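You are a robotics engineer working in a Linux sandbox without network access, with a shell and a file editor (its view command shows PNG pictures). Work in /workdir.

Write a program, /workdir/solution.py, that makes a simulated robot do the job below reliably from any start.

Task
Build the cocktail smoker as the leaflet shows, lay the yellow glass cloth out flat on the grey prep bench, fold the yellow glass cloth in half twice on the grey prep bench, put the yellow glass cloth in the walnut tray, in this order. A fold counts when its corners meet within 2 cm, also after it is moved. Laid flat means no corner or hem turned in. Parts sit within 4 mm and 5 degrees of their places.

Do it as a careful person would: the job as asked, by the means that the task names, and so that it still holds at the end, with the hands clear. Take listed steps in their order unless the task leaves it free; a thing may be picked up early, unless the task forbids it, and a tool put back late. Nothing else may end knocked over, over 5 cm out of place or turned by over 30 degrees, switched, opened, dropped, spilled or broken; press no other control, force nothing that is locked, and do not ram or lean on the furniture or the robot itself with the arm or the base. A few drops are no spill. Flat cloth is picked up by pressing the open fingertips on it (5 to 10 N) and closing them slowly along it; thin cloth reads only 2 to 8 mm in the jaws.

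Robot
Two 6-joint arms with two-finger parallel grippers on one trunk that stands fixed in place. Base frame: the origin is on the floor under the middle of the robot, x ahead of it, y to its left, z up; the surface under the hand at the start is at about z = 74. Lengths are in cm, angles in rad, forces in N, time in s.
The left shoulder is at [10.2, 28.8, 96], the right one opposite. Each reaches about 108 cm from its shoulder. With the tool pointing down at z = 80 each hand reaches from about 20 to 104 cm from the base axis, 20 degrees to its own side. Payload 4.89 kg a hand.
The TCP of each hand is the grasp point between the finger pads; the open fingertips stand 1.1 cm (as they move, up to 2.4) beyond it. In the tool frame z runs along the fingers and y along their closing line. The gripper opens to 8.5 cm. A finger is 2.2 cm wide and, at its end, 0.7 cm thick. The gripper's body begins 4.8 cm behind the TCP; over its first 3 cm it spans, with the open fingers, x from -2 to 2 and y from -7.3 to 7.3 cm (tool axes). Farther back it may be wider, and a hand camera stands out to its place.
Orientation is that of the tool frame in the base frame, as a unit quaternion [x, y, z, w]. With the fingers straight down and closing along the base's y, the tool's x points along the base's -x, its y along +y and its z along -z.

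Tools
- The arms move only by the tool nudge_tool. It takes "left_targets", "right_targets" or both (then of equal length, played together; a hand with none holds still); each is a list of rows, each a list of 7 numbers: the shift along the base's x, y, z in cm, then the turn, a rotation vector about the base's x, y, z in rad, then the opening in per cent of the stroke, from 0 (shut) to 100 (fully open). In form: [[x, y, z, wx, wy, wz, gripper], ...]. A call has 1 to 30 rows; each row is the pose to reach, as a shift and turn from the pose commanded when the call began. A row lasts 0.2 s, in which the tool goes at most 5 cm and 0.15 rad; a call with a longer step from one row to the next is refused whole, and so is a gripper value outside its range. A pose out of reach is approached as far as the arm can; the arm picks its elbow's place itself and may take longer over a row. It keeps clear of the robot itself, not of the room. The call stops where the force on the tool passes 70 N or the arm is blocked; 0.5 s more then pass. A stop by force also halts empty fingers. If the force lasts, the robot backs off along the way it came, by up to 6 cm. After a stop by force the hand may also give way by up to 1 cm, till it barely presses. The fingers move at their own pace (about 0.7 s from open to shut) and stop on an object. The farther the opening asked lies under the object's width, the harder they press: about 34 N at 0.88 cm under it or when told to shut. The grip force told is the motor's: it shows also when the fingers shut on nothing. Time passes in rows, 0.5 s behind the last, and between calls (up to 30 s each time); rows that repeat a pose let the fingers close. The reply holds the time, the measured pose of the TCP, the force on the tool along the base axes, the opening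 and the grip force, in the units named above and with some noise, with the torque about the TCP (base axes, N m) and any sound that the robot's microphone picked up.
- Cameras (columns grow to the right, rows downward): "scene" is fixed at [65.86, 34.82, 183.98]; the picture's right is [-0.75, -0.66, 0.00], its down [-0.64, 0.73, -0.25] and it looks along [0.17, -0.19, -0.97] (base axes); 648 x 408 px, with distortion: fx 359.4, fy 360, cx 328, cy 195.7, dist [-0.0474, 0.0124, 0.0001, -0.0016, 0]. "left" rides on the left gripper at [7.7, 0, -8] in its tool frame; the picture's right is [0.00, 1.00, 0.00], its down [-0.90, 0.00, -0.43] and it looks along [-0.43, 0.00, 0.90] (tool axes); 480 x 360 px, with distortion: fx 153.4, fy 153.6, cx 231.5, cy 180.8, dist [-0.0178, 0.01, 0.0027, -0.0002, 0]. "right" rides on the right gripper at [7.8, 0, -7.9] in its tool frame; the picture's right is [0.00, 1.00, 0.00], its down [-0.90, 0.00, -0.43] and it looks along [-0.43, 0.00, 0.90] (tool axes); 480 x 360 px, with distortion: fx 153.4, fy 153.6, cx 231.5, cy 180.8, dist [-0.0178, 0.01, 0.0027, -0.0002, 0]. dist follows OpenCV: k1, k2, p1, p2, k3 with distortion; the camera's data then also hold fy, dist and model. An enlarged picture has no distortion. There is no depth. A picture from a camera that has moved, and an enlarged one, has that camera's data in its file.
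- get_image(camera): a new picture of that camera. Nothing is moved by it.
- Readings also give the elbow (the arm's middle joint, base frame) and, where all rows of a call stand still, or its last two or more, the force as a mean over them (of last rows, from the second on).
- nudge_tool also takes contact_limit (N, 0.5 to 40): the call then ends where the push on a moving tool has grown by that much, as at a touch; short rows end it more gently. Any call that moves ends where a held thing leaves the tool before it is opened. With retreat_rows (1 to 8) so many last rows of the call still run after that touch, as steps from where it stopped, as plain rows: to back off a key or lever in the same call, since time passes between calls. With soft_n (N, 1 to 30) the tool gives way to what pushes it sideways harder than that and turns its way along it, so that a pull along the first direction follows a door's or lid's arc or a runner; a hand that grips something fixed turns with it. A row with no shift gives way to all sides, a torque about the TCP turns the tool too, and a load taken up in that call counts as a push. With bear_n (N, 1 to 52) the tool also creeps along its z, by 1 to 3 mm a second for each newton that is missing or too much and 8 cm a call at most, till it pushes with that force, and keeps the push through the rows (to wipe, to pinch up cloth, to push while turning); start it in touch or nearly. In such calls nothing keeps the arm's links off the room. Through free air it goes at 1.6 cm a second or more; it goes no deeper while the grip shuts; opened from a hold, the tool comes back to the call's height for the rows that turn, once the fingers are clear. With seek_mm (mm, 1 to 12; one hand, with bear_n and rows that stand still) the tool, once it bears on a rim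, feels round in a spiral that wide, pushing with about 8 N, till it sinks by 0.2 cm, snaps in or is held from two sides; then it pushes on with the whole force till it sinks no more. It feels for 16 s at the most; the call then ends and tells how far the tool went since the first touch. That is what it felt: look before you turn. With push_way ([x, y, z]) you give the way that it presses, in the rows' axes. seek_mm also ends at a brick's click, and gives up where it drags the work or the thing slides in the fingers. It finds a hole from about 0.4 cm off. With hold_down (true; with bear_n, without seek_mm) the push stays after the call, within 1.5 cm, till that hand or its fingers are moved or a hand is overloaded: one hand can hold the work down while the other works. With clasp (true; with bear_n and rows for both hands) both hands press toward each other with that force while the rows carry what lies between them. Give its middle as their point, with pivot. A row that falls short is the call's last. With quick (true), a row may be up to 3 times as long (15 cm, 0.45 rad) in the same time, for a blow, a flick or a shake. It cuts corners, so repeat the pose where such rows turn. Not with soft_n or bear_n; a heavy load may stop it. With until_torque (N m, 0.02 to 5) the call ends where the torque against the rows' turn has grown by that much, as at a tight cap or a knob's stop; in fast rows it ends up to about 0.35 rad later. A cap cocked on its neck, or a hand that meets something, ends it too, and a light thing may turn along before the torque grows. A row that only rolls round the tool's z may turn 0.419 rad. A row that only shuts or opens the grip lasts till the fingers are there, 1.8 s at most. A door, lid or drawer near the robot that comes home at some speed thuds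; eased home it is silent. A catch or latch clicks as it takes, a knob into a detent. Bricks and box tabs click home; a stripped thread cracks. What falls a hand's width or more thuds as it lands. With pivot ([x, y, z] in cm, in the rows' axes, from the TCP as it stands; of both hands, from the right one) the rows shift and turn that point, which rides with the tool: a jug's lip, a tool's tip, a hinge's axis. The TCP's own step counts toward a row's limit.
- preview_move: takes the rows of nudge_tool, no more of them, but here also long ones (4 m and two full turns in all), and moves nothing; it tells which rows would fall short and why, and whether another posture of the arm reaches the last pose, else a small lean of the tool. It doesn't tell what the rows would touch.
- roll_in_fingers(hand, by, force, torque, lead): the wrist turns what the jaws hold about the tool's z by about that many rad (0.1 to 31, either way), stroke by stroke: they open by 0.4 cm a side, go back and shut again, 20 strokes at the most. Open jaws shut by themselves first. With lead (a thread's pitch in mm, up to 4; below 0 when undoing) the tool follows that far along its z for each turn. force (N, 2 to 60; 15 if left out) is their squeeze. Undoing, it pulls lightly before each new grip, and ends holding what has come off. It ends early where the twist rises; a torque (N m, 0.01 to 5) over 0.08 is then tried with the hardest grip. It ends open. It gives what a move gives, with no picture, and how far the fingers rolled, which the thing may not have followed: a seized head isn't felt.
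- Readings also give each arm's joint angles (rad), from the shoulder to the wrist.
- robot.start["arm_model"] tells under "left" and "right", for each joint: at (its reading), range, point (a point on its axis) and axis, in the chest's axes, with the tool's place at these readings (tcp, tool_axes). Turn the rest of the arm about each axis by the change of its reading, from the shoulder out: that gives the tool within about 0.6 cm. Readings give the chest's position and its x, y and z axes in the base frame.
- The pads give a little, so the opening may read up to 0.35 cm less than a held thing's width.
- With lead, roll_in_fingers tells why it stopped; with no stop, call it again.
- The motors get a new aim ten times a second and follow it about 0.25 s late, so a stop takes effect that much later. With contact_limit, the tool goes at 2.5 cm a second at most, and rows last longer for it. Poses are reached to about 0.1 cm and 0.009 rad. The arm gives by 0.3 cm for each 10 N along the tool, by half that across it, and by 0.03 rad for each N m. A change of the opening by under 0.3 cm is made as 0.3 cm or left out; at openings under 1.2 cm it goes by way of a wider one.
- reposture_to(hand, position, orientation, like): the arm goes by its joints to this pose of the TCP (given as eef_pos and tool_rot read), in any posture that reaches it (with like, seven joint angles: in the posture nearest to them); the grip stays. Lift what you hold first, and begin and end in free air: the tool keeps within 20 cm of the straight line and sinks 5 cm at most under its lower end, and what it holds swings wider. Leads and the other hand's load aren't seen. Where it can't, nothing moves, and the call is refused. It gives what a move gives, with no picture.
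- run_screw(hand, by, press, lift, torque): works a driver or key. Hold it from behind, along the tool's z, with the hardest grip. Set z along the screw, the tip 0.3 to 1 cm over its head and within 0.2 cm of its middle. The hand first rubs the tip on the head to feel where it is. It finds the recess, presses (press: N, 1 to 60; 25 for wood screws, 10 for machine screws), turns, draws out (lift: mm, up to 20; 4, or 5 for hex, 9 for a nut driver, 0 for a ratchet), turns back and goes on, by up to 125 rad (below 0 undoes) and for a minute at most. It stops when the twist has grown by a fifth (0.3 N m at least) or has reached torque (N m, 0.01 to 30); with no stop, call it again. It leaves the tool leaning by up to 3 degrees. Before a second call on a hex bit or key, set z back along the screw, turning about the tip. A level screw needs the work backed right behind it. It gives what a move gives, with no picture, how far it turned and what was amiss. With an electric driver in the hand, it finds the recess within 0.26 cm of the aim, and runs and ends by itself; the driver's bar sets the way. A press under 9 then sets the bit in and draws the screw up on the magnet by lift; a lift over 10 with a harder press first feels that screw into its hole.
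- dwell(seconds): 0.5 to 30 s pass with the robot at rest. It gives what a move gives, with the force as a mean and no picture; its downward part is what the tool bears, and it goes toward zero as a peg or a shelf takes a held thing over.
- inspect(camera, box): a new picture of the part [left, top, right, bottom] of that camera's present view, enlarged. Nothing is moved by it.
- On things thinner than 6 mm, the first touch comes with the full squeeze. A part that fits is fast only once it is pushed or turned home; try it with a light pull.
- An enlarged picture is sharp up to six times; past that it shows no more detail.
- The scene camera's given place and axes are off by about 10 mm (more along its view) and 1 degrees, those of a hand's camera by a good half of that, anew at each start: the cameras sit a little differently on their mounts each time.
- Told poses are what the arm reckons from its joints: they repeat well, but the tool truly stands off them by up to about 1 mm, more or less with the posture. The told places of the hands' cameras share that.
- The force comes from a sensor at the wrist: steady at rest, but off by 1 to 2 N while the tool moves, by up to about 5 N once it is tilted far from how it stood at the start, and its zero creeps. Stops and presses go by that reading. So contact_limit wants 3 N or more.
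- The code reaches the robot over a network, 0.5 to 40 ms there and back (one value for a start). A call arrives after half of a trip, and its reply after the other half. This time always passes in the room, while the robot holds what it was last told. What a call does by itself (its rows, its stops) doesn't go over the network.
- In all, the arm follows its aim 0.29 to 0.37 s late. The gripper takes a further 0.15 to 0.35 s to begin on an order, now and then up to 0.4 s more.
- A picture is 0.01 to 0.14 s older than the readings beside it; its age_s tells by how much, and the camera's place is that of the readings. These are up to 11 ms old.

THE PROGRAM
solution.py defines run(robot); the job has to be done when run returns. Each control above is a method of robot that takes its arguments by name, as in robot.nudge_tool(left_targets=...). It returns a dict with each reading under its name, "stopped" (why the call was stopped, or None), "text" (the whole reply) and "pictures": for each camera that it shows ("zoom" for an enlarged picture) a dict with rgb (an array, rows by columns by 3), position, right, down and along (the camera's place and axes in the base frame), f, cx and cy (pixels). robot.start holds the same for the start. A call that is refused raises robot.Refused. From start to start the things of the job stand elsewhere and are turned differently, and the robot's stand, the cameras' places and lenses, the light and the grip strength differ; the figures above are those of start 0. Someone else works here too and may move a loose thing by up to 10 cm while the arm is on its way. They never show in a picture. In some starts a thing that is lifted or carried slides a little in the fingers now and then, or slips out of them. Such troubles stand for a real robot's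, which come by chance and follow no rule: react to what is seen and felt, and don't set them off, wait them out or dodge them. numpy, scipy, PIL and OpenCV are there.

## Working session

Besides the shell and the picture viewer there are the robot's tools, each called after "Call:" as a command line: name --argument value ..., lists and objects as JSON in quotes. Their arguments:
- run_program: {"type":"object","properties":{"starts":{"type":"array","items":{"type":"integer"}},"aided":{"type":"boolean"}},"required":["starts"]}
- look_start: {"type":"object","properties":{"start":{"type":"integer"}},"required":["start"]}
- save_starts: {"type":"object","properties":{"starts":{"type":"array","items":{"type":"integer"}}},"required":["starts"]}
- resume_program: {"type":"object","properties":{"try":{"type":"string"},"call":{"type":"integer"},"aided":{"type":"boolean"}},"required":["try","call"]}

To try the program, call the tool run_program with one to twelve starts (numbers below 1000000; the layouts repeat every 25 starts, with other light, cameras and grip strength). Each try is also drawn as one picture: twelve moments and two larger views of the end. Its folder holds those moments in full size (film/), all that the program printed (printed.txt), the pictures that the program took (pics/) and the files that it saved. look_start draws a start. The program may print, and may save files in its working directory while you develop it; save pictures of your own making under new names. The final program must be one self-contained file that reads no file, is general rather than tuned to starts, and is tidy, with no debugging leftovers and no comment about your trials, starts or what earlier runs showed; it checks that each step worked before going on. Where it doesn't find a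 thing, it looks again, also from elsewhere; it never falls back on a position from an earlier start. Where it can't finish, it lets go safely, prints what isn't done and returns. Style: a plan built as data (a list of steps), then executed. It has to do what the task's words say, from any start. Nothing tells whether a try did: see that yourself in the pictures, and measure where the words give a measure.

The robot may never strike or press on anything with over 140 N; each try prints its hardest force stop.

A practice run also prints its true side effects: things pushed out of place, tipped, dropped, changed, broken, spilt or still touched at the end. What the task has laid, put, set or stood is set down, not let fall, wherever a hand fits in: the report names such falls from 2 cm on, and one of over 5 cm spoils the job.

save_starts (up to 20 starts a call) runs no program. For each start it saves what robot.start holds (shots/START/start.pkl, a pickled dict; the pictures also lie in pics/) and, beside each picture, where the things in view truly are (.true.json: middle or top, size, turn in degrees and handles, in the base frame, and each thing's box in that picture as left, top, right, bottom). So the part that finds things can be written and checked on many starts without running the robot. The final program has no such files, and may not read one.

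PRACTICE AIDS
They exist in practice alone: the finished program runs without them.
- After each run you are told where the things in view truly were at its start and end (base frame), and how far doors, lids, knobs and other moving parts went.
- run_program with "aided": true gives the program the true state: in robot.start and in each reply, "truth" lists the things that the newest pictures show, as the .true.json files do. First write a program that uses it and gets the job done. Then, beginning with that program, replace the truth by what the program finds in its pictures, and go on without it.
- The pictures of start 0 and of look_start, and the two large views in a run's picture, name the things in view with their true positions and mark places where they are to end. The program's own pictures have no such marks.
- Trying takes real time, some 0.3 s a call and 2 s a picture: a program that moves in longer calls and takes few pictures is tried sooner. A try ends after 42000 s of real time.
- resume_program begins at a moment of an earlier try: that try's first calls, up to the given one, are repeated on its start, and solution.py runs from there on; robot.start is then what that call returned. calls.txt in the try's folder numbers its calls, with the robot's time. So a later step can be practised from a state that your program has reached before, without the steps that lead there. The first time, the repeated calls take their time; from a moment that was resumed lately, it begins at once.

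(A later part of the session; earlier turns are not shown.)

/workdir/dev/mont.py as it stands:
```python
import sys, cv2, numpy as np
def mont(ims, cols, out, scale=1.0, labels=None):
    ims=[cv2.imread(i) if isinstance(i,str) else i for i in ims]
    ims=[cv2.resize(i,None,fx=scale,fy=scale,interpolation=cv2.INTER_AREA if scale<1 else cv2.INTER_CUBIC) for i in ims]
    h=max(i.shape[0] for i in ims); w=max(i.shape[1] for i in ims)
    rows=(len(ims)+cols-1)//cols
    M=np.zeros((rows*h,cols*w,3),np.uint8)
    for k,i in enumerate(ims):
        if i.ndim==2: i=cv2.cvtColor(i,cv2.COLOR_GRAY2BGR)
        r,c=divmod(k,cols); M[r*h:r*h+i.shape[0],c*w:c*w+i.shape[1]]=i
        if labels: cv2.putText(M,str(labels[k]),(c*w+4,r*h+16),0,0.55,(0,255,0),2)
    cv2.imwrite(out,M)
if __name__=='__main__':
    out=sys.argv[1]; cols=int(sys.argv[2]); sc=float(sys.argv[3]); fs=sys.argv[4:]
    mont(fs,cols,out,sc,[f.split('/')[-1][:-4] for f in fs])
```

```bash
cd /workdir; python3 -c "
import json,pickle
import numpy as np
for i in range(25):
    T={}
    for c in ['scene','left','right']:
        for x in json.load(open(f'shots/{i}/pics/000_{c}.true.json'))['things']: T[x['name']]=x
    b=T['grey prep bench']['top']
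    o=np.array([b[0]-96.8,b[1]-2.3])
    def f(n):
        if n not in T: return '-'*20
        x=T[n]; c=x['centre']
        return f'{c[0]:5.1f},{c[1]:5.1f},{c[2]:4.1f} t{x.get(\"tilt\",0):<2d}'
    print(f'{i:2d}',o.round(0),b[2],'sl',f('serving slate')[:11],'gl',f('small rocks glass'),'top',f('oak smoker top'),'cup',f('steel burner cup'),'lid',f('dark smoker lid'),'bd',f('smoker board')[:11],T.get('smoker board',{}).get('yaw'),'tr',f('walnut tray')[:11],T.get('walnut tray',{}).get('yaw'), (np.array(T['yellow glass cloth']['centre'][:2])-o).round(1))
print(set(k for i in range(25) for c in ['scene','left','right'] for k in [x['name'] for x in json.load(open(f'shots/{i}/pics/000_{c}.true.json'))['things']]))
"
```

```text
 0 [0. 0.] 74.0 sl  67.6, 31.7 gl  90.2, 48.8,77.8 t0  top  93.7, 28.8,77.0 t0  cup  84.3, 37.9,76.2 t0  lid  83.4, 31.5,75.9 t0  bd  89.4, 33.5 -89.0 tr  75.5,-36.6 -86.0 [81.9 -1.3]
 1 [ 0. 10.] 74.0 sl  66.4, 44.3 gl  85.7, 58.8,77.8 t0  top  90.9, 35.4,77.0 t0  cup  80.4, 49.0,76.2 t0  lid  80.7, 42.1,75.9 t0  bd ----------- None tr  76.2,-19.1 -80.0 [81.9 -1.3]
 2 [ 0. 10.] 74.0 sl  64.6, 37.2 gl  96.2, 48.8,78.3 t14 top  88.6, 38.9,77.0 t0  cup  81.3, 53.7,76.2 t0  lid  80.4, 35.3,75.9 t0  bd  84.8, 44.1 -95.0 tr  79.3,-30.8 -90.0 [81.9 -1.3]
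 3 [0. 0.] 74.0 sl  65.5, 27.3 gl  96.6, 39.6,78.4 t20 top  95.0, 26.7,77.0 t0  cup  81.0, 44.5,75.4 t76 lid  82.3, 34.0,75.9 t0  bd  87.0, 33.0 -83.0 tr ----------- None [81.9 -1.2]
 4 [0. 0.] 74.0 sl  65.4, 30.4 gl  93.4, 38.5,78.7 t0  top  96.1, 25.8,76.7 t17 cup  82.5, 40.6,76.2 t0  lid  77.6, 27.8,75.6 t18 bd  87.1, 35.7 -96.0 tr  77.4,-28.6 -82.0 [81.9 -1.3]
 5 [ 0. 10.] 74.0 sl  66.8, 45.9 gl  88.9, 48.5,78.7 t0  top  95.8, 37.4,76.7 t19 cup  79.6, 45.6,76.2 t0  lid  85.6, 35.7,75.9 t0  bd ----------- None tr ----------- None [81.9 -1.3]
 6 [0. 0.] 74.0 sl  65.1, 29.4 gl  94.0, 46.1,78.4 t17 top  90.8, 28.7,77.0 t0  cup  82.8, 42.3,76.2 t0  lid  79.0, 29.3,75.9 t0  bd  84.8, 36.4 -99.0 tr  76.7,-34.6 -86.0 [81.9 -1.3]
 7 [ 0. 15.] 74.0 sl  66.4, 44.5 gl  89.0, 63.5,77.8 t0  top  96.2, 39.5,77.0 t0  cup  84.3, 52.6,76.2 t0  lid  80.2, 40.8,75.9 t0  bd  88.5, 47.4 -99.0 tr  75.3,-16.5 -96.0 [81.9 -1.3]
 8 [0. 5.] 74.0 sl  66.8, 35.5 gl  95.2, 54.0,77.8 t0  top  95.3, 35.2,77.0 t0  cup  82.1, 46.2,76.2 t0  lid  82.3, 31.8,75.9 t0  bd ----------- None tr  78.0,-30.0 -97.0 [81.9 -1.3]
 9 [ 5. 15.] 74.0 sl  71.8, 42.8 gl  94.7, 63.1,77.8 t0  top  95.9, 38.7,76.6 t15 cup  86.5, 59.1,76.2 t0  lid  85.5, 39.4,75.7 t18 bd ----------- None tr  80.0,-20.4 -89.0 [81.9 -1.2]
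10 [ 0. 15.] 74.0 sl  67.2, 53.3 gl  86.1, 63.8,77.8 t0  top  92.3, 42.7,77.0 t0  cup  82.3, 48.8,76.2 t0  lid  82.5, 40.6,75.9 t0  bd  87.2, 47.0 -97.0 tr  77.9,-20.2 -97.0 [81.9 -1.3]
11 [ 0. 20.] 74.0 sl  66.9, 54.8 gl  93.5, 63.1,78.7 t0  top  94.2, 48.8,77.0 t0  cup  82.8, 59.9,76.2 t0  lid  81.2, 48.6,75.9 t0  bd ----------- None tr ----------- None [82.  -1.3]
12 [0. 0.] 74.0 sl  66.5, 29.5 gl  97.3, 46.6,77.8 t0  top  93.3, 29.8,77.0 t0  cup  82.5, 22.5,75.4 t76 lid  82.8, 43.8,75.9 t0  bd  86.8, 34.7 -90.0 tr  76.7,-36.6 -85.0 [81.9 -1.3]
13 [ 0. 15.] 74.0 sl  68.5, 44.1 gl  91.9, 58.7,78.7 t0  top  93.6, 41.3,77.0 t0  cup  84.0, 52.8,76.2 t0  lid  83.6, 46.7,75.9 t0  bd ----------- None tr  77.3,-23.7 -81.0 [81.9 -1.3]
14 [ 0. 10.] 74.0 sl  67.8, 35.7 gl  96.2, 59.2,77.8 t0  top  90.4, 36.1,77.0 t0  cup  83.9, 51.4,76.2 t0  lid  81.8, 39.0,75.9 t0  bd  87.1, 43.1 -94.0 tr  75.6,-26.2 -83.0 [81.9 -1.3]
15 [0. 5.] 74.0 sl  67.3, 31.6 gl  93.8, 53.9,77.8 t0  top  93.0, 30.3,77.0 t0  cup  82.4, 48.2,76.2 t0  lid  82.8, 38.9,75.9 t0  bd  88.3, 39.5 -93.0 tr  76.8,-29.6 -92.0 [81.9 -1.3]
16 [ 0. 20.] 74.0 sl  68.1, 55.5 gl  93.2, 62.0,78.6 t0  top  94.5, 48.8,77.0 t0  cup  81.9, 61.6,76.2 t0  lid  83.3, 53.4,75.9 t0  bd ----------- None tr  75.9,-18.0 -90.0 [81.9 -1.2]
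17 [0. 0.] 74.0 sl  65.4, 36.7 gl  88.7, 44.4,78.7 t0  top  92.3, 27.2,77.0 t0  cup  84.0, 28.7,76.2 t0  lid  77.2, 28.2,75.7 t21 bd  86.8, 35.6 -90.0 tr  76.7,-36.9 -103.0 [81.9 -1.3]
18 [ 0. 10.] 74.0 sl  67.0, 40.6 gl  95.5, 54.9,78.4 t17 top  93.7, 35.5,77.0 t0  cup  82.0, 47.9,76.2 t0  lid  83.6, 35.4,75.9 t0  bd ----------- None tr  77.3,-29.1 -91.0 [81.9 -1.3]
19 [0. 0.] 74.0 sl  66.2, 24.9 gl  95.0, 42.2,78.6 t0  top  90.9, 28.7,77.0 t0  cup  83.5, 42.4,76.2 t0  lid  79.8, 26.6,75.9 t0  bd  86.1, 35.0 -91.0 tr  75.6,-33.1 -97.0 [81.9 -1.3]
20 [0. 0.] 74.0 sl  65.7, 37.0 gl  95.0, 39.7,78.7 t0  top  94.9, 26.3,76.7 t17 cup  81.8, 42.4,76.2 t0  lid  79.2, 28.4,75.7 t21 bd ----------- None tr  78.0,-39.0 -90.0 [81.9 -1.3]
21 [0. 0.] 74.0 sl  66.9, 30.9 gl  94.8, 44.9,78.6 t0  top  91.4, 31.2,77.0 t0  cup  82.1, 34.8,76.2 t0  lid  80.2, 26.4,75.9 t0  bd ----------- None tr  79.3,-32.8 -91.0 [81.9 -1.3]
22 [0. 0.] 74.0 sl  65.7, 30.8 gl  91.0, 47.7,77.8 t0  top  95.2, 26.5,77.0 t0  cup  86.5, 28.6,76.2 t0  lid  79.5, 25.9,75.9 t0  bd  85.8, 33.0 -81.0 tr  77.7,-29.1 -91.0 [81.9 -1.3]
23 [0. 5.] 74.0 sl  65.5, 30.3 gl  86.2, 53.5,77.8 t0  top  94.1, 35.8,77.0 t0  cup  83.2, 36.2,76.2 t0  lid  82.1, 29.1,75.6 t17 bd  86.8, 39.8 -90.0 tr  74.6,-34.9 -93.0 [81.9 -1.3]
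24 [ 0. 10.] 74.0 sl  68.5, 41.9 gl  95.5, 47.8,78.7 t0  top  93.2, 36.2,77.0 t0  cup  81.9, 55.7,75.5 t74 lid  80.6, 35.4,75.9 t0  bd ----------- None tr  75.7,-23.4 -87.0 [81.9 -1.3]
{'grey prep bench', 'serving slate', 'dark smoker lid', 'cloth tray', 'smoker board', 'walnut tray', 'oak smoker top', 'small rocks glass', 'steel burner cup', 'yellow glass cloth'}
```

```bash
cd /workdir; cat > solution.py <<'E'
import numpy as np, time, os
def run(robot):
    print(os.getcwd(), os.listdir('.'))
    print([m for m in dir(robot) if not m.startswith('_')])
    for box in ([30,0,280,190],[35,50,165,140],[140,10,280,110],[70,100,280,185],[170,140,330,330],[310,110,440,220],[225,145,285,190],[185,170,235,220],[205,228,245,262],[265,218,305,252]):
        r=robot.inspect(camera='scene',box=box)
        print(box, r['text'])
        p=r['pictures']['zoom']
        print({k:(v if k!='rgb' else v.shape) for k,v in p.items()})
    r=robot.nudge_tool(left_targets=[[0,0,1,0,0,0,100]])
    print(r['text']); print(r.keys(), r['pictures'].keys())
    r=robot.get_image(camera='left')
    print(r['text']); print(r.keys(), r['pictures'].keys())
    r=robot.preview_move(left_targets=[[50,0,-20,0,0,0,100],[55,0,-20,0,0,0,100]])
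    print(r)
E
```

```text
(no output)
```

Call:
run_program --starts '[4]' --aided true

```text
start 4: the program ran to its end; ended at 2 s after 13 calls; force stops 0; side effects: none; picture: runs/003_start4/film.png
truly, at the start (base frame, cm): serving slate middle [65.4, 30.4, 75.1], turned 33.0 degrees; small rocks glass middle [93.4, 38.5, 78.7], turned 74.0 degrees; oak smoker top middle [96.1, 25.8, 76.7], turned 45.0 degrees; steel burner cup middle [82.5, 40.6, 76.2], turned 174.0 degrees; dark smoker lid middle [77.6, 27.8, 75.6], turned -9.0 degrees; yellow glass cloth middle [81.9, -1.3, 76.0], its own corners [[84.1, -10.0, 74.1], [72.7, -2.2, 74.4], [70.1, -5.6, 74.4], [95.0, 2.1, 74.1]], 34% lying open; grey prep bench top [96.8, 2.3, 74.0], turned -90.0 degrees; cloth tray top [77.4, -28.6, 74.6], turned -82.0 degrees; walnut tray middle [77.4, -28.6, 75.3], turned -82.0 degrees; smoker board middle [87.1, 35.7, 74.4], turned -96.0 degrees
truly, at the end (base frame, cm): serving slate middle [65.4, 30.4, 75.1], turned 33.0 degrees; small rocks glass middle [93.4, 38.5, 78.7], turned 74.0 degrees; oak smoker top middle [96.1, 25.8, 76.7], turned 45.0 degrees; steel burner cup middle [82.5, 40.6, 76.2], turned 174.0 degrees; dark smoker lid middle [77.6, 27.8, 75.6], turned -9.0 degrees; yellow glass cloth middle [81.9, -1.3, 76.0], its own corners [[84.1, -10.0, 74.1], [72.7, -2.2, 74.4], [70.1, -5.6, 74.4], [95.0, 2.1, 74.1]], 34% lying open; grey prep bench top [96.8, 2.3, 74.0], turned -90.0 degrees; cloth tray top [77.4, -28.6, 74.6], turned -82.0 degrees; walnut tray middle [77.4, -28.6, 75.3], turned -82.0 degrees; smoker board middle [87.1, 35.7, 74.4], turned -96.0 degrees
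 about the tool's z of: [2.967, -2.967]
chest position: [-0.0, 0.0, 96.01]
chest axes: [[1.0, 0.0, 0.0], [0.0, 1.0, 0.0], [0.0, 0.0, 1.0]]
dict_keys(['stopped', 'text', 'time', 'left_eef_pos', 'left_tool_rot', 'left_contact_force', 'left_ft_torque', 'left_opening', 'left_finger_force', 'left_joint angles', 'left_elbow', 'right_eef_pos', 'right_tool_rot', 'right_contact_force', 'right_ft_torque', 'right_opening', 'right_finger_force', 'right_joint angles', 'right_elbow', "left joints allow a turn about the tool's z of", 'chest position', 'chest axes', 'truth', 'pictures']) dict_keys([])
taken
dict_keys(['stopped', 'text', 'taken', 'truth', 'pictures']) dict_keys(['left'])
{'stopped': None, 'text': 'left hand would fall short: row 1, 2 (row 1: joint 3 at its end (1 is at the shoulder); short by 10.7 cm and 0.0 rad; no clear posture reaches the last pose from here)', 'left hand would fall short': 'row 1, 2 (row 1: joint 3 at its end (1 is at the shoulder); short by 10.7 cm and 0.0 rad; no clear posture reaches the last pose from here)', 'truth': [{'name': 'serving slate', 'centre': [65.4, 30.4, 75.1], 'size': [12.0, 12.0, 2.2], 'yaw': 33.0, 'tilt': 0, 'foot_top_z': [74.0, 76.2]}, {'name': 'small rocks glass', 'centre': [93.4, 38.5, 78.7], 'size': [5.8, 5.7, 7.5], 'yaw': 74.0, 'tilt': 0, 'foot_top_z': [74.9, 82.4]}, {'name': 'oak smoker top', 'centre': [96.1, 25.8, 76.7], 'size': [7.2, 7.2, 4.2], 'yaw': 45.0, 'tilt': 17, 'foot_top_z': [73.3, 80.1]}, {'name': 'steel burner cup', 'centre': [82.5, 40.6, 76.2], 'size': [3.2, 3.2, 2.7], 'yaw': 174.0, 'tilt': 0, 'foot_top_z': [74.9, 77.6]}, {'name': 'dark smoker lid', 'centre': [77.6, 27.8, 75.6], 'size': [4.5, 4.5, 2.0], 'yaw': -9.0, 'tilt': 18, 'foot_top_z': [73.7, 77.6]}, {'name': 'yellow glass cloth', 'centre': [81.9, -1.3, 76.0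], 'corners': [[84.1, -10.0, 74.1], [95.0, 2.1, 74.1], [82.0, 10.9, 74.1], [70.1, -5.6, 74.4]], 'top_z': 80.5, 'own_corners': [[84.1, -10.0, 74.1], [72.7, -2.2, 74.4], [70.1, -5.6, 74.4], [95.0, 2.1, 74.1]], 'lies_open': 0.34}, {'name': 'grey prep bench', 'top': [96.8, 2.3, 74.0], 'size': [184.0, 79.0], 'yaw': -90.0}, {'name': 'cloth tray', 'top': [77.4, -28.6, 74.6], 'size': [23.8, 29.8], 'yaw': -82.0}, {'name': 'walnut tray', 'centre': [77.4, -28.6, 75.3], 'size': [25.0, 31.0, 2.6], 'yaw': -82.0, 'tilt': 0, 'foot_top_z': [74.0, 76.6]}, {'name': 'smoker board', 'centre': [87.1, 35.7, 74.4], 'size': [19.0, 18.0, 0.9], 'yaw': -96.0, 'tilt': 0, 'foot_top_z': [74.0, 74.9]}], 'pictures': {}}
```

```bash
cd /workdir; ls -R runs/003_start4; cat runs/003_start4/printed.txt | cut -c1-600; cat runs/003_start4/calls.txt
```

```text
runs/003_start4:
calls.txt
film
film.png
pics
printed.txt
solution.py

runs/003_start4/film:
00_0s.png
01_0s.png
02_0s.png
03_0s.png
04_0s.png
05_0s.png
06_2s.png
07_2s.png
08_2s.png
09_2s.png
10_2s.png
11_2s.png

runs/003_start4/pics:
000_left.json
000_left.png
000_right.json
000_right.png
000_scene.json
000_scene.png
001_zoom.json
001_zoom.png
002_zoom.json
002_zoom.png
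003_zoom.json
003_zoom.png
004_zoom.json
004_zoom.png
005_zoom.json
005_zoom.png
006_zoom.json
006_zoom.png
007_zoom.json
007_zoom.png
008_zoom.json
008_zoom.png
009_zoom.json
009_zoom.png
010_zoom.json
010_zoom.png
012_left.json
012_left.png
/workdir/runs/003_start4 ['.link', 'solution.py', 'printed.txt', 'pics']
['Refused', 'start']
[30, 0, 280, 190] 2.12 times; it has an f, cx and cy of its own
{'position': array([ 50.73,  33.31, 187.21]), 'right': array([-0.5209, -0.8536,  0.    ]), 'down': array([-0.8146,  0.497 , -0.299 ]), 'along': array([ 0.2552, -0.1557, -0.9542]), 'f': 1047.3, 'cx': 696.6, 'cy': 422.5, 'age_s': 0.021, 'rgb': (411, 648, 3)}
[35, 50, 165, 140] 4.46 times; it has an f, cx and cy of its own
{'position': array([ 50.73,  33.31, 187.21]), 'right': array([-0.5209, -0.8536,  0.    ]), 'down': array([-0.8146,  0.497 , -0.299 ]), 'along': array([ 0.2552, -0.1557, -0.9542]), 'f': 2202.2, 'cx': 1351.8, 'cy': 659.5, 'age_s': 0.038, 'rgb': (411, 648, 3)}
[140, 10, 280, 110] 4.03 times; it has an f, cx and cy of its own
{'position': array([ 50.73,  33.31, 187.21]), 'right': array([-0.5209, -0.8536,  0.    ]), 'down': array([-0.8146,  0.497 , -0.299 ]), 'along': array([ 0.2552, -0.1557, -0.9542]), 'f': 1991.9, 'cx': 803.6, 'cy': 755.8, 'age_s': 0.021, 'rgb': (411, 648, 3)}
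[70, 100, 280, 185] 3.04 times; it has an f, cx and cy of its own
{'position': array([ 50.73,  33.31, 187.21]), 'right': array([-0.5209, -0.8536,  0.    ]), 'down': array([-0.8146,  0.497 , -0.299 ]), 'along': array([ 0.2552, -0.1557, -0.9542]), 'f': 1503.7, 'cx': 793.9, 'cy': 368.6, 'age_s': 0.028, 'rgb': (411, 648, 3)}
[170, 140, 330, 330] 2.15 times; it has an f, cx and cy of its own
{'position': array([ 50.73,  33.31, 187.21]), 'right': array([-0.5209, -0.8536,  0.    ]), 'down': array([-0.8146,  0.497 , -0.299 ]), 'along': array([ 0.2552, -0.1557, -0.9542]), 'f': 1062.9, 'cx': 492.6, 'cy': 120.1, 'age_s': 0.045, 'rgb': (411, 648, 3)}
[310, 110, 440, 220] 3.72 times; it has an f, cx and cy of its own
{'position': array([ 50.73,  33.31, 187.21]), 'right': array([-0.5209, -0.8536,  0.    ]), 'down': array([-0.8146,  0.497 , -0.299 ]), 'along': array([ 0.2552, -0.1557, -0.9542]), 'f': 1839.5, 'cx': 147.9, 'cy': 319.8, 'age_s': 0.028, 'rgb': (411, 648, 3)}
[225, 145, 285, 190] 9.12 times; it has an f, cx and cy of its own
{'position': array([ 50.73,  33.31, 187.21]), 'right': array([-0.5209, -0.8536,  0.    ]), 'down': array([-0.8146,  0.497 , -0.299 ]), 'along': array([ 0.2552, -0.1557, -0.9542]), 'f': 4505.6, 'cx': 990.1, 'cy': 462.3, 'age_s': 0.045, 'rgb': (411, 648, 3)}
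[185, 170, 235, 220] 8.19 times; it has an f, cx and cy of its own
{'position': array([ 50.73,  33.31, 187.21]), 'right': array([-0.5209, -0.8536,  0.    ]), 'down': array([-0.8146,  0.497 , -0.299 ]), 'along': array([ 0.2552, -0.1557, -0.9542]), 'f': 4048.9, 'cx': 1292.6, 'cy': 210.8, 'age_s': 0.018, 'rgb': (411, 648, 3)}
[205, 228, 245, 262] 12.04 times; it has an f, cx and cy of its own
{'position': array([ 50.73,  33.31, 187.21]), 'right': array([-0.5209, -0.8536,  0.    ]), 'down': array([-0.8146,  0.497 , -0.299 ]), 'along': array([ 0.2552, -0.1557, -0.9542]), 'f': 5950.6, 'cx': 1566.1, 'cy': -388.9, 'age_s': 0.035, 'rgb': (411, 648, 3)}
[265, 218, 305, 252] 12.10 times; it has an f, cx and cy of its own
{'position': array([ 50.73,  33.31, 187.21]), 'right': array([-0.5209, -0.8536,  0.    ]), 'down': array([-0.8146,  0.497 , -0.299 ]), 'along': array([ 0.2552, -0.1557, -0.9542]), 'f': 5980.8, 'cx': 844.5, 'cy': -270.0, 'age_s': 0.018, 'rgb': (411, 648, 3)}
time: 1.4
left_eef_pos: [55.8, 27.84, 104.71]
left_tool_rot: [0.0, 1.0, 0.0, 0.0]
left_contact_force: [0.3, 0.0, -0.6]
left_ft_torque: [0.01, 0.04, 0.01]
left_opening: 8.51
left_finger_force: 0.0
left_joint angles: [0.016, 0.047, 0.0, 1.77, 1.817, 1.571, 0.016]
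left_elbow: [8.01, 41.31, 138.5]
right_eef_pos: [60.06, -9.66, 107.4]
right_tool_rot: [0.0, 1.0, 0.0, 0.0]
right_contact_force: [0.1, 0.3, -0.2]
right_ft_torque: [-0.05, 0.03, 0.0]
right_opening: 8.51
right_finger_force: 0.2
right_joint angles: [0.325, 0.304, 0.0, 1.393, 1.696, 1.571, 0.325]
right_elbow: [17.8, -37.33, 136.62]
left joints allow a turn about the tool's z of: [2.967, -2.967]
chest position: [-0.0, 0.0, 96.01]
chest axes: [[1.0, 0.0, 0.0], [0.0, 1.0, 0.0], [0.0, 0.0, 1.0]]
dict_keys(['stopped', 'text', 'time', 'left_eef_pos', 'left_tool_rot', 'left_contact_force', 'left_ft_torque', 'left_opening', 'left_finger_force', 'left_joint angles', 'left_elbow', 'right_eef_pos', 'right_tool_rot', 'right_contact_force', 'right_ft_torque', 'right_opening', 'right_finger_force', 'right_joint angles', 'right_elbow', "left joints allow a turn about the tool's z of", 'chest position', 'chest axes', 'truth', 'pictures']) dict_keys([])
taken
dict_keys(['stopped', 'text', 'taken', 'truth', 'pictures']) dict_keys(['left'])
{'stopped': None, 'text': 'left hand would fall short: row 1, 2 (row 1: joint 3 at its end (1 is at the shoulder); short by 10.7 cm and 0.0 rad; no clear posture reaches the last pose from here)', 'left hand would fall short': 'row 1, 2 (row 1: joint 3 at its end (1 is at the shoulder); short by 10.7 cm and 0.0 rad; no clear posture reaches the last pose from here)', 'truth': [{'name': 'serving slate', 'centre': [65.4, 30.4, 75.1], 'size': [12.0, 12.0, 2.2], 'yaw': 33.0, 'tilt': 0, 'foot_top_z': [74.0, 76.2]}, {'name': 'small rocks glass', 'centre': [93.4, 38.5, 78.7], 'size': [5.8, 5.7, 7.5],
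1 0.0 s inspect
2 0.1 s inspect
3 0.1 s inspect
4 0.2 s inspect
5 0.2 s inspect
6 0.3 s inspect
7 0.3 s inspect
8 0.4 s inspect
9 0.4 s inspect
10 0.5 s inspect
11 1.4 s nudge_tool
12 1.4 s get_image
13 1.5 s preview_move
```

```bash
cd /workdir; P=runs/003_start4/pics; python3 dev/mont.py view/a.png 2 1.4 $P/001_zoom.png $P/002_zoom.png $P/003_zoom.png $P/004_zoom.png; python3 dev/mont.py view/b.png 3 1 $P/005_zoom.png $P/006_zoom.png $P/007_zoom.png $P/008_zoom.png $P/009_zoom.png $P/010_zoom.png
```

```text
(no output)
```

View /workdir/view/a.png

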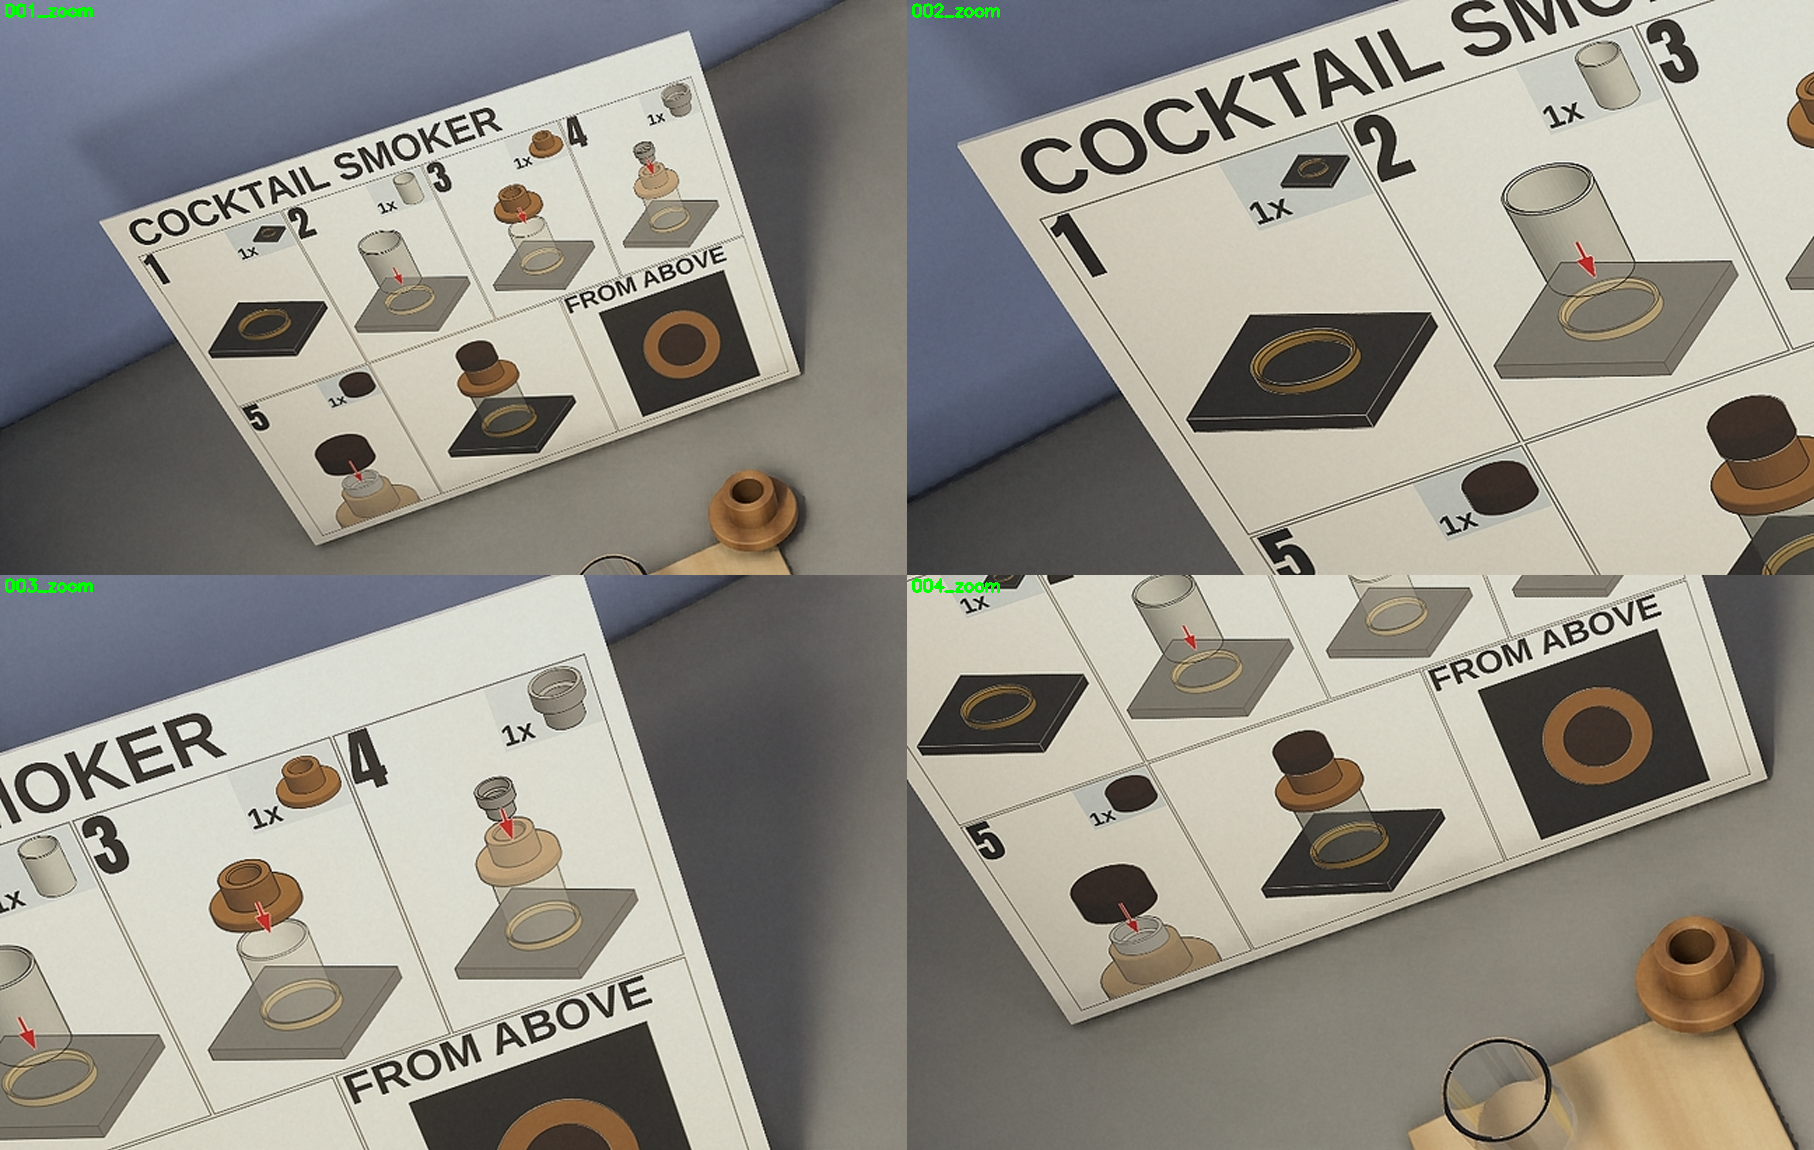

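View /workdir/view/b.png

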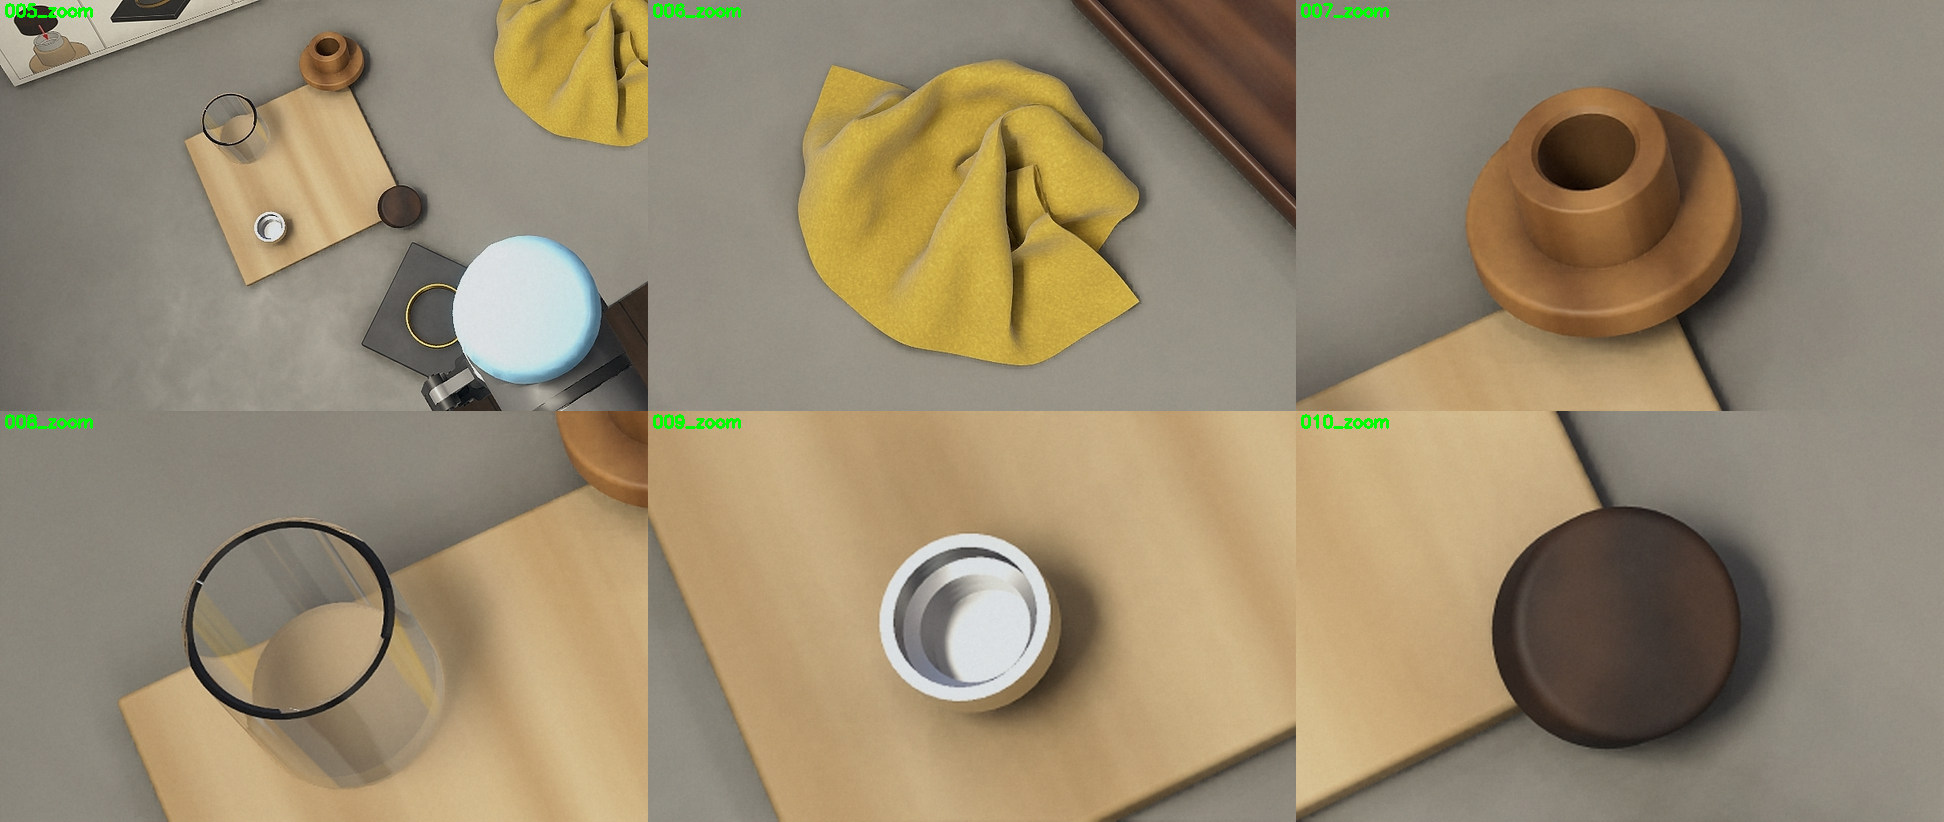

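```bash
cd /workdir; cat > dev/lib.py <<'E'
import time, pickle
import numpy as np, cv2
from scipy.spatial.transform import Rotation as Rot
np.set_printoptions(precision=2, suppress=True, linewidth=160)
HANDS=('left','right')
DOWN=np.diag([-1.,1.,-1.])
def rz(a): return Rot.from_rotvec([0,0,a]).as_matrix()
def ry(a): return Rot.from_rotvec([0,a,0]).as_matrix()
def rx(a): return Rot.from_rotvec([a,0,0]).as_matrix()
def down(yaw=0., pitch=0., roll=0.):
    "pitch>0: fingers point away from the camera side (forward at yaw 0)"
    return rz(yaw)@ry(-pitch)@rx(roll)@DOWN
def V(*a): return np.array(a,float)
class Rig:
    def __init__(s, robot):
        s.robot=robot; s.p={}; s.R={}; s.g={}; s.t0=time.time(); s.last=None
        s.read(robot.start)
        for h in HANDS: s.g[h]=100. if s.last[h+'_opening']>8 else (0. if s.last[h+'_finger_force']>5 else s.last[h+'_opening']/8.5*100)
        s.log=[]
    def read(s,r):
        if 'left_eef_pos' in r:
            s.last=r
            for h in HANDS:
                s.p[h]=np.array(r[h+'_eef_pos'],float); s.R[h]=Rot.from_quat(r[h+'_tool_rot']).as_matrix()
        if r.get('truth'): s.truth={x['name']:x for x in r['truth']}
        return r
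    def say(s,tag,h=None):
        r=s.last
        for k in ([h] if h else HANDS):
            print(f"[{time.time()-s.t0:5.0f}s sim {r['time']:.1f}] {tag} {k} p={s.p[k]} F={r[k+'_contact_force']} open={r[k+'_opening']} ff={r[k+'_finger_force']} stop={r['stopped']}",flush=True)
    def rows(s, paths, **kw):
        "paths: hand -> list of (p,R,g)"
        n=len(next(iter(paths.values())))
        base={h:(s.p[h].copy(),s.R[h].copy()) for h in paths}
        for i in range(0,n,30):
            args={}
            for h,path in paths.items():
                p0,R0=base[h]
                args[h+'_targets']=[[*map(float,p-p0),*map(float,Rot.from_matrix(R@R0.T).as_rotvec()),float(g)] for p,R,g in path[i:i+30]]
                base[h]=path[min(i+29,n-1)][:2]; s.g[h]=path[min(i+29,n-1)][2]
            r=s.read(s.robot.nudge_tool(**args,**kw))
            if r['stopped']: break
        return r
    def go(s, step=4., turn=0.13, hold=0, n=None, kw=None, **goals):
        "goals: hand=(p,R,g) any None keeps"
        full={}
        N=1
        for h,(p,R,g) in goals.items():
            p=s.p[h] if p is None else np.array(p,float); R=s.R[h] if R is None else R; g=s.g[h] if g is None else g
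            w=Rot.from_matrix(R@s.R[h].T).as_rotvec(); full[h]=(p,w,g)
            N=max(N,int(np.ceil(np.linalg.norm(p-s.p[h])/step)),int(np.ceil(np.linalg.norm(w)/turn)))
        if n: N=max(N,n)
        u=np.r_[np.arange(1,N+1)/N,np.ones(hold)]
        paths={h:[(s.p[h]+(p-s.p[h])*a,Rot.from_rotvec(w*a).as_matrix()@s.R[h],s.g[h]+(g-s.g[h])*a) for a in u] for h,(p,w,g) in full.items()}
        return s.rows(paths,**(kw or {}))
    def pic(s,cam):
        r=s.read(s.robot.get_image(camera=cam)); return r['pictures'][cam]
    def zoom(s,cam,box):
        r=s.read(s.robot.inspect(camera=cam,box=[int(round(b)) for b in box])); return r['pictures']['zoom']
    def zoom_at(s,cam,P,half):
        "box round a sphere of radius half (cm) at P"
        c=s.camera(cam); uv=project(c,np.array([P],float))[0]
        d=(np.array(P)-c['position'])@c['along']; r=c['f']*half/d
        H,W=c['rgb'].shape[:2]
        return s.zoom(cam,[max(0,uv[0]-r),max(0,uv[1]-r),min(W,uv[0]+r),min(H,uv[1]+r)])
    def camera(s,cam):
        c=dict(s.cams[cam]) if hasattr(s,'cams') else None
        if c is None:
            s.cams={}
            for k in ('scene','left','right'):
                s.cams[k]=s.robot.start['pictures'][k] if k in s.robot.start.get('pictures',{}) else s.pic(k)
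            c=dict(s.cams[cam])
        if cam!='scene':
            R=s.R[cam]; c['position']=s.p[cam]+R@V(7.75,0,-8); c['right']=R@V(0,1,0); c['down']=R@V(-.904,0,-.428); c['along']=R@V(-.428,0,.904)
        return c
    def cloth(s):
        x=s.truth.get('yellow glass cloth')
        if x: print('   cloth',{k:v for k,v in x.items() if k not in('name','box','corners')},flush=True)
        return x
def project(c,P):
    d=np.asarray(P,float)-c['position']
    x=d@c['right']/(d@c['along']); y=d@c['down']/(d@c['along'])
    if 'dist' in c:
        k1,k2,p1,p2,k3=c['dist']; r2=x*x+y*y; k=1+k1*r2+k2*r2**2+k3*r2**3
        x,y=x*k+2*p1*x*y+p2*(r2+2*x*x),y*k+p1*(r2+2*y*y)+2*p2*x*y
    return np.stack([c['cx']+c['f']*x,c['cy']+c.get('fy',c['f'])*y],-1)
E
cat > dev/mk.sh <<'E'
#!/bin/bash
# usage: dev/mk.sh exp.py  -> solution.py
cat /workdir/dev/lib.py "$@" > /workdir/solution.py
E
chmod +x dev/mk.sh
cat > dev/e1.py <<'E'

def run(robot):
    g=Rig(robot); c=g.cloth()
    C=np.array(c['own_corners']); mid=np.array(c['centre'])
    g.go(left=([60,45,105],down(),None), right=([78,mid[1],95],down(),None)); g.say('over')
    g.pic('right'); g.zoom_at('right',mid,15)
    k=C[2]; d=V(0.85,0.52,0)  # towards the inside of the cloth
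    yaw=np.arctan2(d[1],d[0])-np.pi/2
    P=k+d*2.0
    g.go(right=([P[0],P[1],80],down(yaw),45)); g.say('above','right')
    g.pic('right'); g.zoom_at('right',P,6)
    r=g.go(right=([P[0],P[1],74.5],None,None),step=0.5,kw=dict(contact_limit=4)); g.say('touch','right'); print(r['text'])
    g.zoom_at('right',P,6)
    r=g.go(right=(None,None,0),n=10,hold=3,kw=dict(bear_n=7)); g.say('pinch','right'); print(r['text'])
    g.zoom_at('right',P,6); g.cloth()
    g.go(right=([P[0],P[1],82],None,None),step=1.5); g.say('lift','right')
    g.zoom_at('right',g.p['right'],6); g.cloth()
    g.go(right=([78,mid[1],125],None,None),step=3); g.say('lift','right')
    g.pic('scene'); g.cloth()
    g.go(left=([78,mid[1]+28,105],down(-np.pi/2,1.1),None)); g.say('look')
    g.pic('left'); g.cloth()
E
dev/mk.sh dev/e1.py
```

```text
(no output)
```

Call:
run_program --starts '[4]' --aided true

```text
start 4: the program ran to its end; ended at 26 s after 16 calls; force stops 0; side effects: glass cloth is still touched; picture: runs/004_start4/film.png
truly, at the start (base frame, cm): serving slate middle [65.4, 30.4, 75.1], turned 33.0 degrees; small rocks glass middle [93.4, 38.5, 78.7], turned 74.0 degrees; oak smoker top middle [96.1, 25.8, 76.7], turned 45.0 degrees; steel burner cup middle [82.5, 40.6, 76.2], turned 174.0 degrees; dark smoker lid middle [77.6, 27.8, 75.6], turned -9.0 degrees; yellow glass cloth middle [81.9, -1.3, 76.0], its own corners [[84.1, -10.0, 74.1], [72.7, -2.2, 74.4], [70.1, -5.6, 74.4], [95.0, 2.1, 74.1]], 34% lying open; grey prep bench top [96.8, 2.3, 74.0], turned -90.0 degrees; cloth tray top [77.4, -28.6, 74.6], turned -82.0 degrees; walnut tray middle [77.4, -28.6, 75.3], turned -82.0 degrees; smoker board middle [87.1, 35.7, 74.4], turned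 -96.0 degrees
truly, at the end (base frame, cm): serving slate middle [65.4, 30.4, 75.1], turned 33.0 degrees; small rocks glass middle [93.4, 38.5, 78.7], turned 74.0 degrees; oak smoker top middle [96.1, 25.8, 76.7], turned 45.0 degrees; steel burner cup middle [82.5, 40.6, 76.2], turned 174.0 degrees; dark smoker lid middle [77.6, 27.8, 75.6], turned -9.0 degrees; yellow glass cloth middle [75.4, -0.8, 90.1], its own corners [[84.6, 2.9, 74.1], [76.5, -4.1, 87.7], [76.4, -2.2, 111.7], [73.4, -4.2, 76.7]], 13% lying open; grey prep bench top [96.8, 2.3, 74.0], turned -90.0 degrees; cloth tray top [77.4, -28.6, 74.6], turned -82.0 degrees; smoker board middle [87.1, 35.7, 74.4], turned -96.0 degrees
ning: 3.81
right_finger_force: 0.1
right_joint angles: [0.339, 0.871, 0.0, 1.314, 2.183, 1.567, 1.356]
right_elbow: [36.39, -30.51, 123.4]
right joints allow a turn about the tool's z of: [1.571, -4.363]
chest position: [-0.0, 0.0, 96.01]
chest axes: [[1.0, 0.0, 0.0], [0.0, 1.0, 0.0], [0.0, 0.0, 1.0]]
stopped in row 9 (right hand): the force on the tool changed by as much as was asked; the commanded pose now lies on the row's line, as far along as the tool got
[   35s sim 17.2] pinch right p=[71.89 -4.57 76.77] F=[0.8, 0.0, 7.2] open=0.24 ff=14.7 stop=None
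time: 17.2
left_eef_pos: [59.96, 45.02, 104.98]
left_tool_rot: [0.0, 1.0, 0.0, 0.0]
left_contact_force: [0.5, -0.1, -0.2]
left_mean force: [0.3, -0.15, -0.18]
left_ft_torque: [0.02, 0.07, 0.0]
left_opening: 8.51
left_finger_force: 0.1
left_joint angles: [-0.307, 0.101, 0.0, 1.705, 1.805, 1.571, -0.305]
left_elbow: [10.31, 42.61, 138.3]
right_eef_pos: [71.89, -4.57, 76.77]
right_tool_rot: [0.489, 0.873, 0.003, 0.0]
right_contact_force: [0.8, 0.0, 7.2]
right_mean force: [0.85, 0.23, 7.39]
right_ft_torque: [0.09, 0.0, -0.01]
right_opening: 0.24
right_finger_force: 14.7
right_joint angles: [0.337, 0.867, 0.0, 1.318, 2.189, 1.566, 1.358]
right_elbow: [36.4, -30.61, 123.48]
right joints allow a turn about the tool's z of: [1.571, -4.363]
chest position: [-0.01, 0.0, 96.01]
chest axes: [[1.0, 0.0, 0.0002], [0.0, 1.0, 0.0], [-0.0002, 0.0, 1.0]]
   cloth {'centre': [81.5, -1.5, 75.9], 'top_z': 80.5, 'own_corners': [[84.1, -10.0, 74.1], [71.2, -3.3, 74.1], [71.9, -4.6, 74.0], [95.0, 2.6, 74.1]], 'lies_open': 0.35}
[   40s sim 18.8] lift right p=[71.69 -4.6  81.64] F=[0.4, 0.6, -0.6] open=0.24 ff=14.7 stop=None
   cloth {'centre': [81.5, -1.7, 76.2], 'top_z': 80.6, 'own_corners': [[84.1, -10.0, 74.1], [71.0, -4.1, 75.1], [71.7, -4.6, 78.9], [94.9, 2.9, 74.1]], 'lies_open': 0.34}
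[   50s sim 22.0] lift right p=[ 76.39  -2.11 114.42] F=[-0.4, 0.1, -0.1] open=0.24 ff=14.8 stop=None
   cloth {'centre': [75.7, -1.2, 90.2], 'top_z': 113.3, 'own_corners': [[84.6, 2.9, 74.1], [76.6, -4.3, 87.8], [76.4, -2.2, 111.7], [75.2, -4.8, 76.8]], 'lies_open': 0.12}
[   61s sim 25.9] look left p=[ 78.    26.7  104.99] F=[0.8, -0.1, -0.4] open=8.51 ff=0.0 stop=None
[   61s sim 25.9] look right p=[ 76.39  -2.14 114.42] F=[-0.6, 0.3, -0.6] open=0.24 ff=14.4 stop=None
   cloth {'centre': [75.4, -0.8, 90.1], 'top_z': 113.3, 'own_corners': [[84.6, 2.9, 74.1], [76.5, -4.1, 87.7], [76.4, -2.2, 111.7], [73.5, -4.2, 76.7]], 'lies_open': 0.13}
```

```bash
cd /workdir; R=runs/004_start4; grep -E '^\[|cloth' $R/printed.txt; ls $R/pics; python3 dev/mont.py view/a.png 3 1 $R/pics/0*[1-9]_*.png $R/pics/010*.png
```

```text
   cloth {'centre': [81.9, -1.3, 76.0], 'top_z': 80.5, 'own_corners': [[84.1, -10.0, 74.1], [72.7, -2.2, 74.4], [70.1, -5.6, 74.4], [95.0, 2.1, 74.1]], 'lies_open': 0.34}
[    2s sim 2.8] over left p=[ 59.97  45.04 104.97] F=[-0.2, 0.1, -0.5] open=8.51 ff=0.0 stop=None
[    2s sim 2.8] over right p=[78.02 -1.27 94.98] F=[-0.2, 0.0, -1.2] open=8.51 ff=0.0 stop=None
[    5s sim 6.2] above right p=[71.81 -4.51 79.98] F=[-0.1, 0.0, -0.6] open=3.81 ff=0.2 stop=None
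[   11s sim 8.7] touch right p=[71.8  -4.5  76.56] F=[-0.2, 0.7, 0.6] open=3.81 ff=0.1 stop=stopped in row 9 (right hand): the force on the tool changed by as much as was asked; the commanded pose now lies on the row's line, as far along as the tool got
[   35s sim 17.2] pinch right p=[71.89 -4.57 76.77] F=[0.8, 0.0, 7.2] open=0.24 ff=14.7 stop=None
   cloth {'centre': [81.5, -1.5, 75.9], 'top_z': 80.5, 'own_corners': [[84.1, -10.0, 74.1], [71.2, -3.3, 74.1], [71.9, -4.6, 74.0], [95.0, 2.6, 74.1]], 'lies_open': 0.35}
[   40s sim 18.8] lift right p=[71.69 -4.6  81.64] F=[0.4, 0.6, -0.6] open=0.24 ff=14.7 stop=None
   cloth {'centre': [81.5, -1.7, 76.2], 'top_z': 80.6, 'own_corners': [[84.1, -10.0, 74.1], [71.0, -4.1, 75.1], [71.7, -4.6, 78.9], [94.9, 2.9, 74.1]], 'lies_open': 0.34}
[   50s sim 22.0] lift right p=[ 76.39  -2.11 114.42] F=[-0.4, 0.1, -0.1] open=0.24 ff=14.8 stop=None
   cloth {'centre': [75.7, -1.2, 90.2], 'top_z': 113.3, 'own_corners': [[84.6, 2.9, 74.1], [76.6, -4.3, 87.8], [76.4, -2.2, 111.7], [75.2, -4.8, 76.8]], 'lies_open': 0.12}
[   61s sim 25.9] look left p=[ 78.    26.7  104.99] F=[0.8, -0.1, -0.4] open=8.51 ff=0.0 stop=None
[   61s sim 25.9] look right p=[ 76.39  -2.14 114.42] F=[-0.6, 0.3, -0.6] open=0.24 ff=14.4 stop=None
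   cloth {'centre': [75.4, -0.8, 90.1], 'top_z': 113.3, 'own_corners': [[84.6, 2.9, 74.1], [76.5, -4.1, 87.7], [76.4, -2.2, 111.7], [73.5, -4.2, 76.7]], 'lies_open': 0.13}
000_left.json
000_left.png
000_right.json
000_right.png
000_scene.json
000_scene.png
002_right.json
002_right.png
003_zoom.json
003_zoom.png
006_right.json
006_right.png
007_zoom.json
007_zoom.png
009_zoom.json
009_zoom.png
012_zoom.json
012_zoom.png
014_zoom.json
014_zoom.png
016_scene.json
016_scene.png
018_left.json
018_left.png[ WARN:0@0.048] global loadsave.cpp:275 findDecoder imread_('runs/004_start4/pics/010*.png'): can't open/read file: check file path/integrity
Traceback (most recent call last):
  File "/workdir/dev/mont.py", line 15, in <module>
    mont(fs,cols,out,sc,[f.split('/')[-1][:-4] for f in fs])
    ~~~~^^^^^^^^^^^^^^^^^^^^^^^^^^^^^^^^^^^^^^^^^^^^^^^^^^^^
  File "/workdir/dev/mont.py", line 4, in mont
    ims=[cv2.resize(i,None,fx=scale,fy=scale,interpolation=cv2.INTER_AREA if scale<1 else cv2.INTER_CUBIC) for i in ims]
         ~~~~~~~~~~^^^^^^^^^^^^^^^^^^^^^^^^^^^^^^^^^^^^^^^^^^^^^^^^^^^^^^^^^^^^^^^^^^^^^^^^^^^^^^^^^^^^^^^
cv2.error: OpenCV(4.12.0) /io/opencv/modules/imgproc/src/resize.cpp:4208: error: (-215:Assertion failed) !ssize.empty() in function 'resize'
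```

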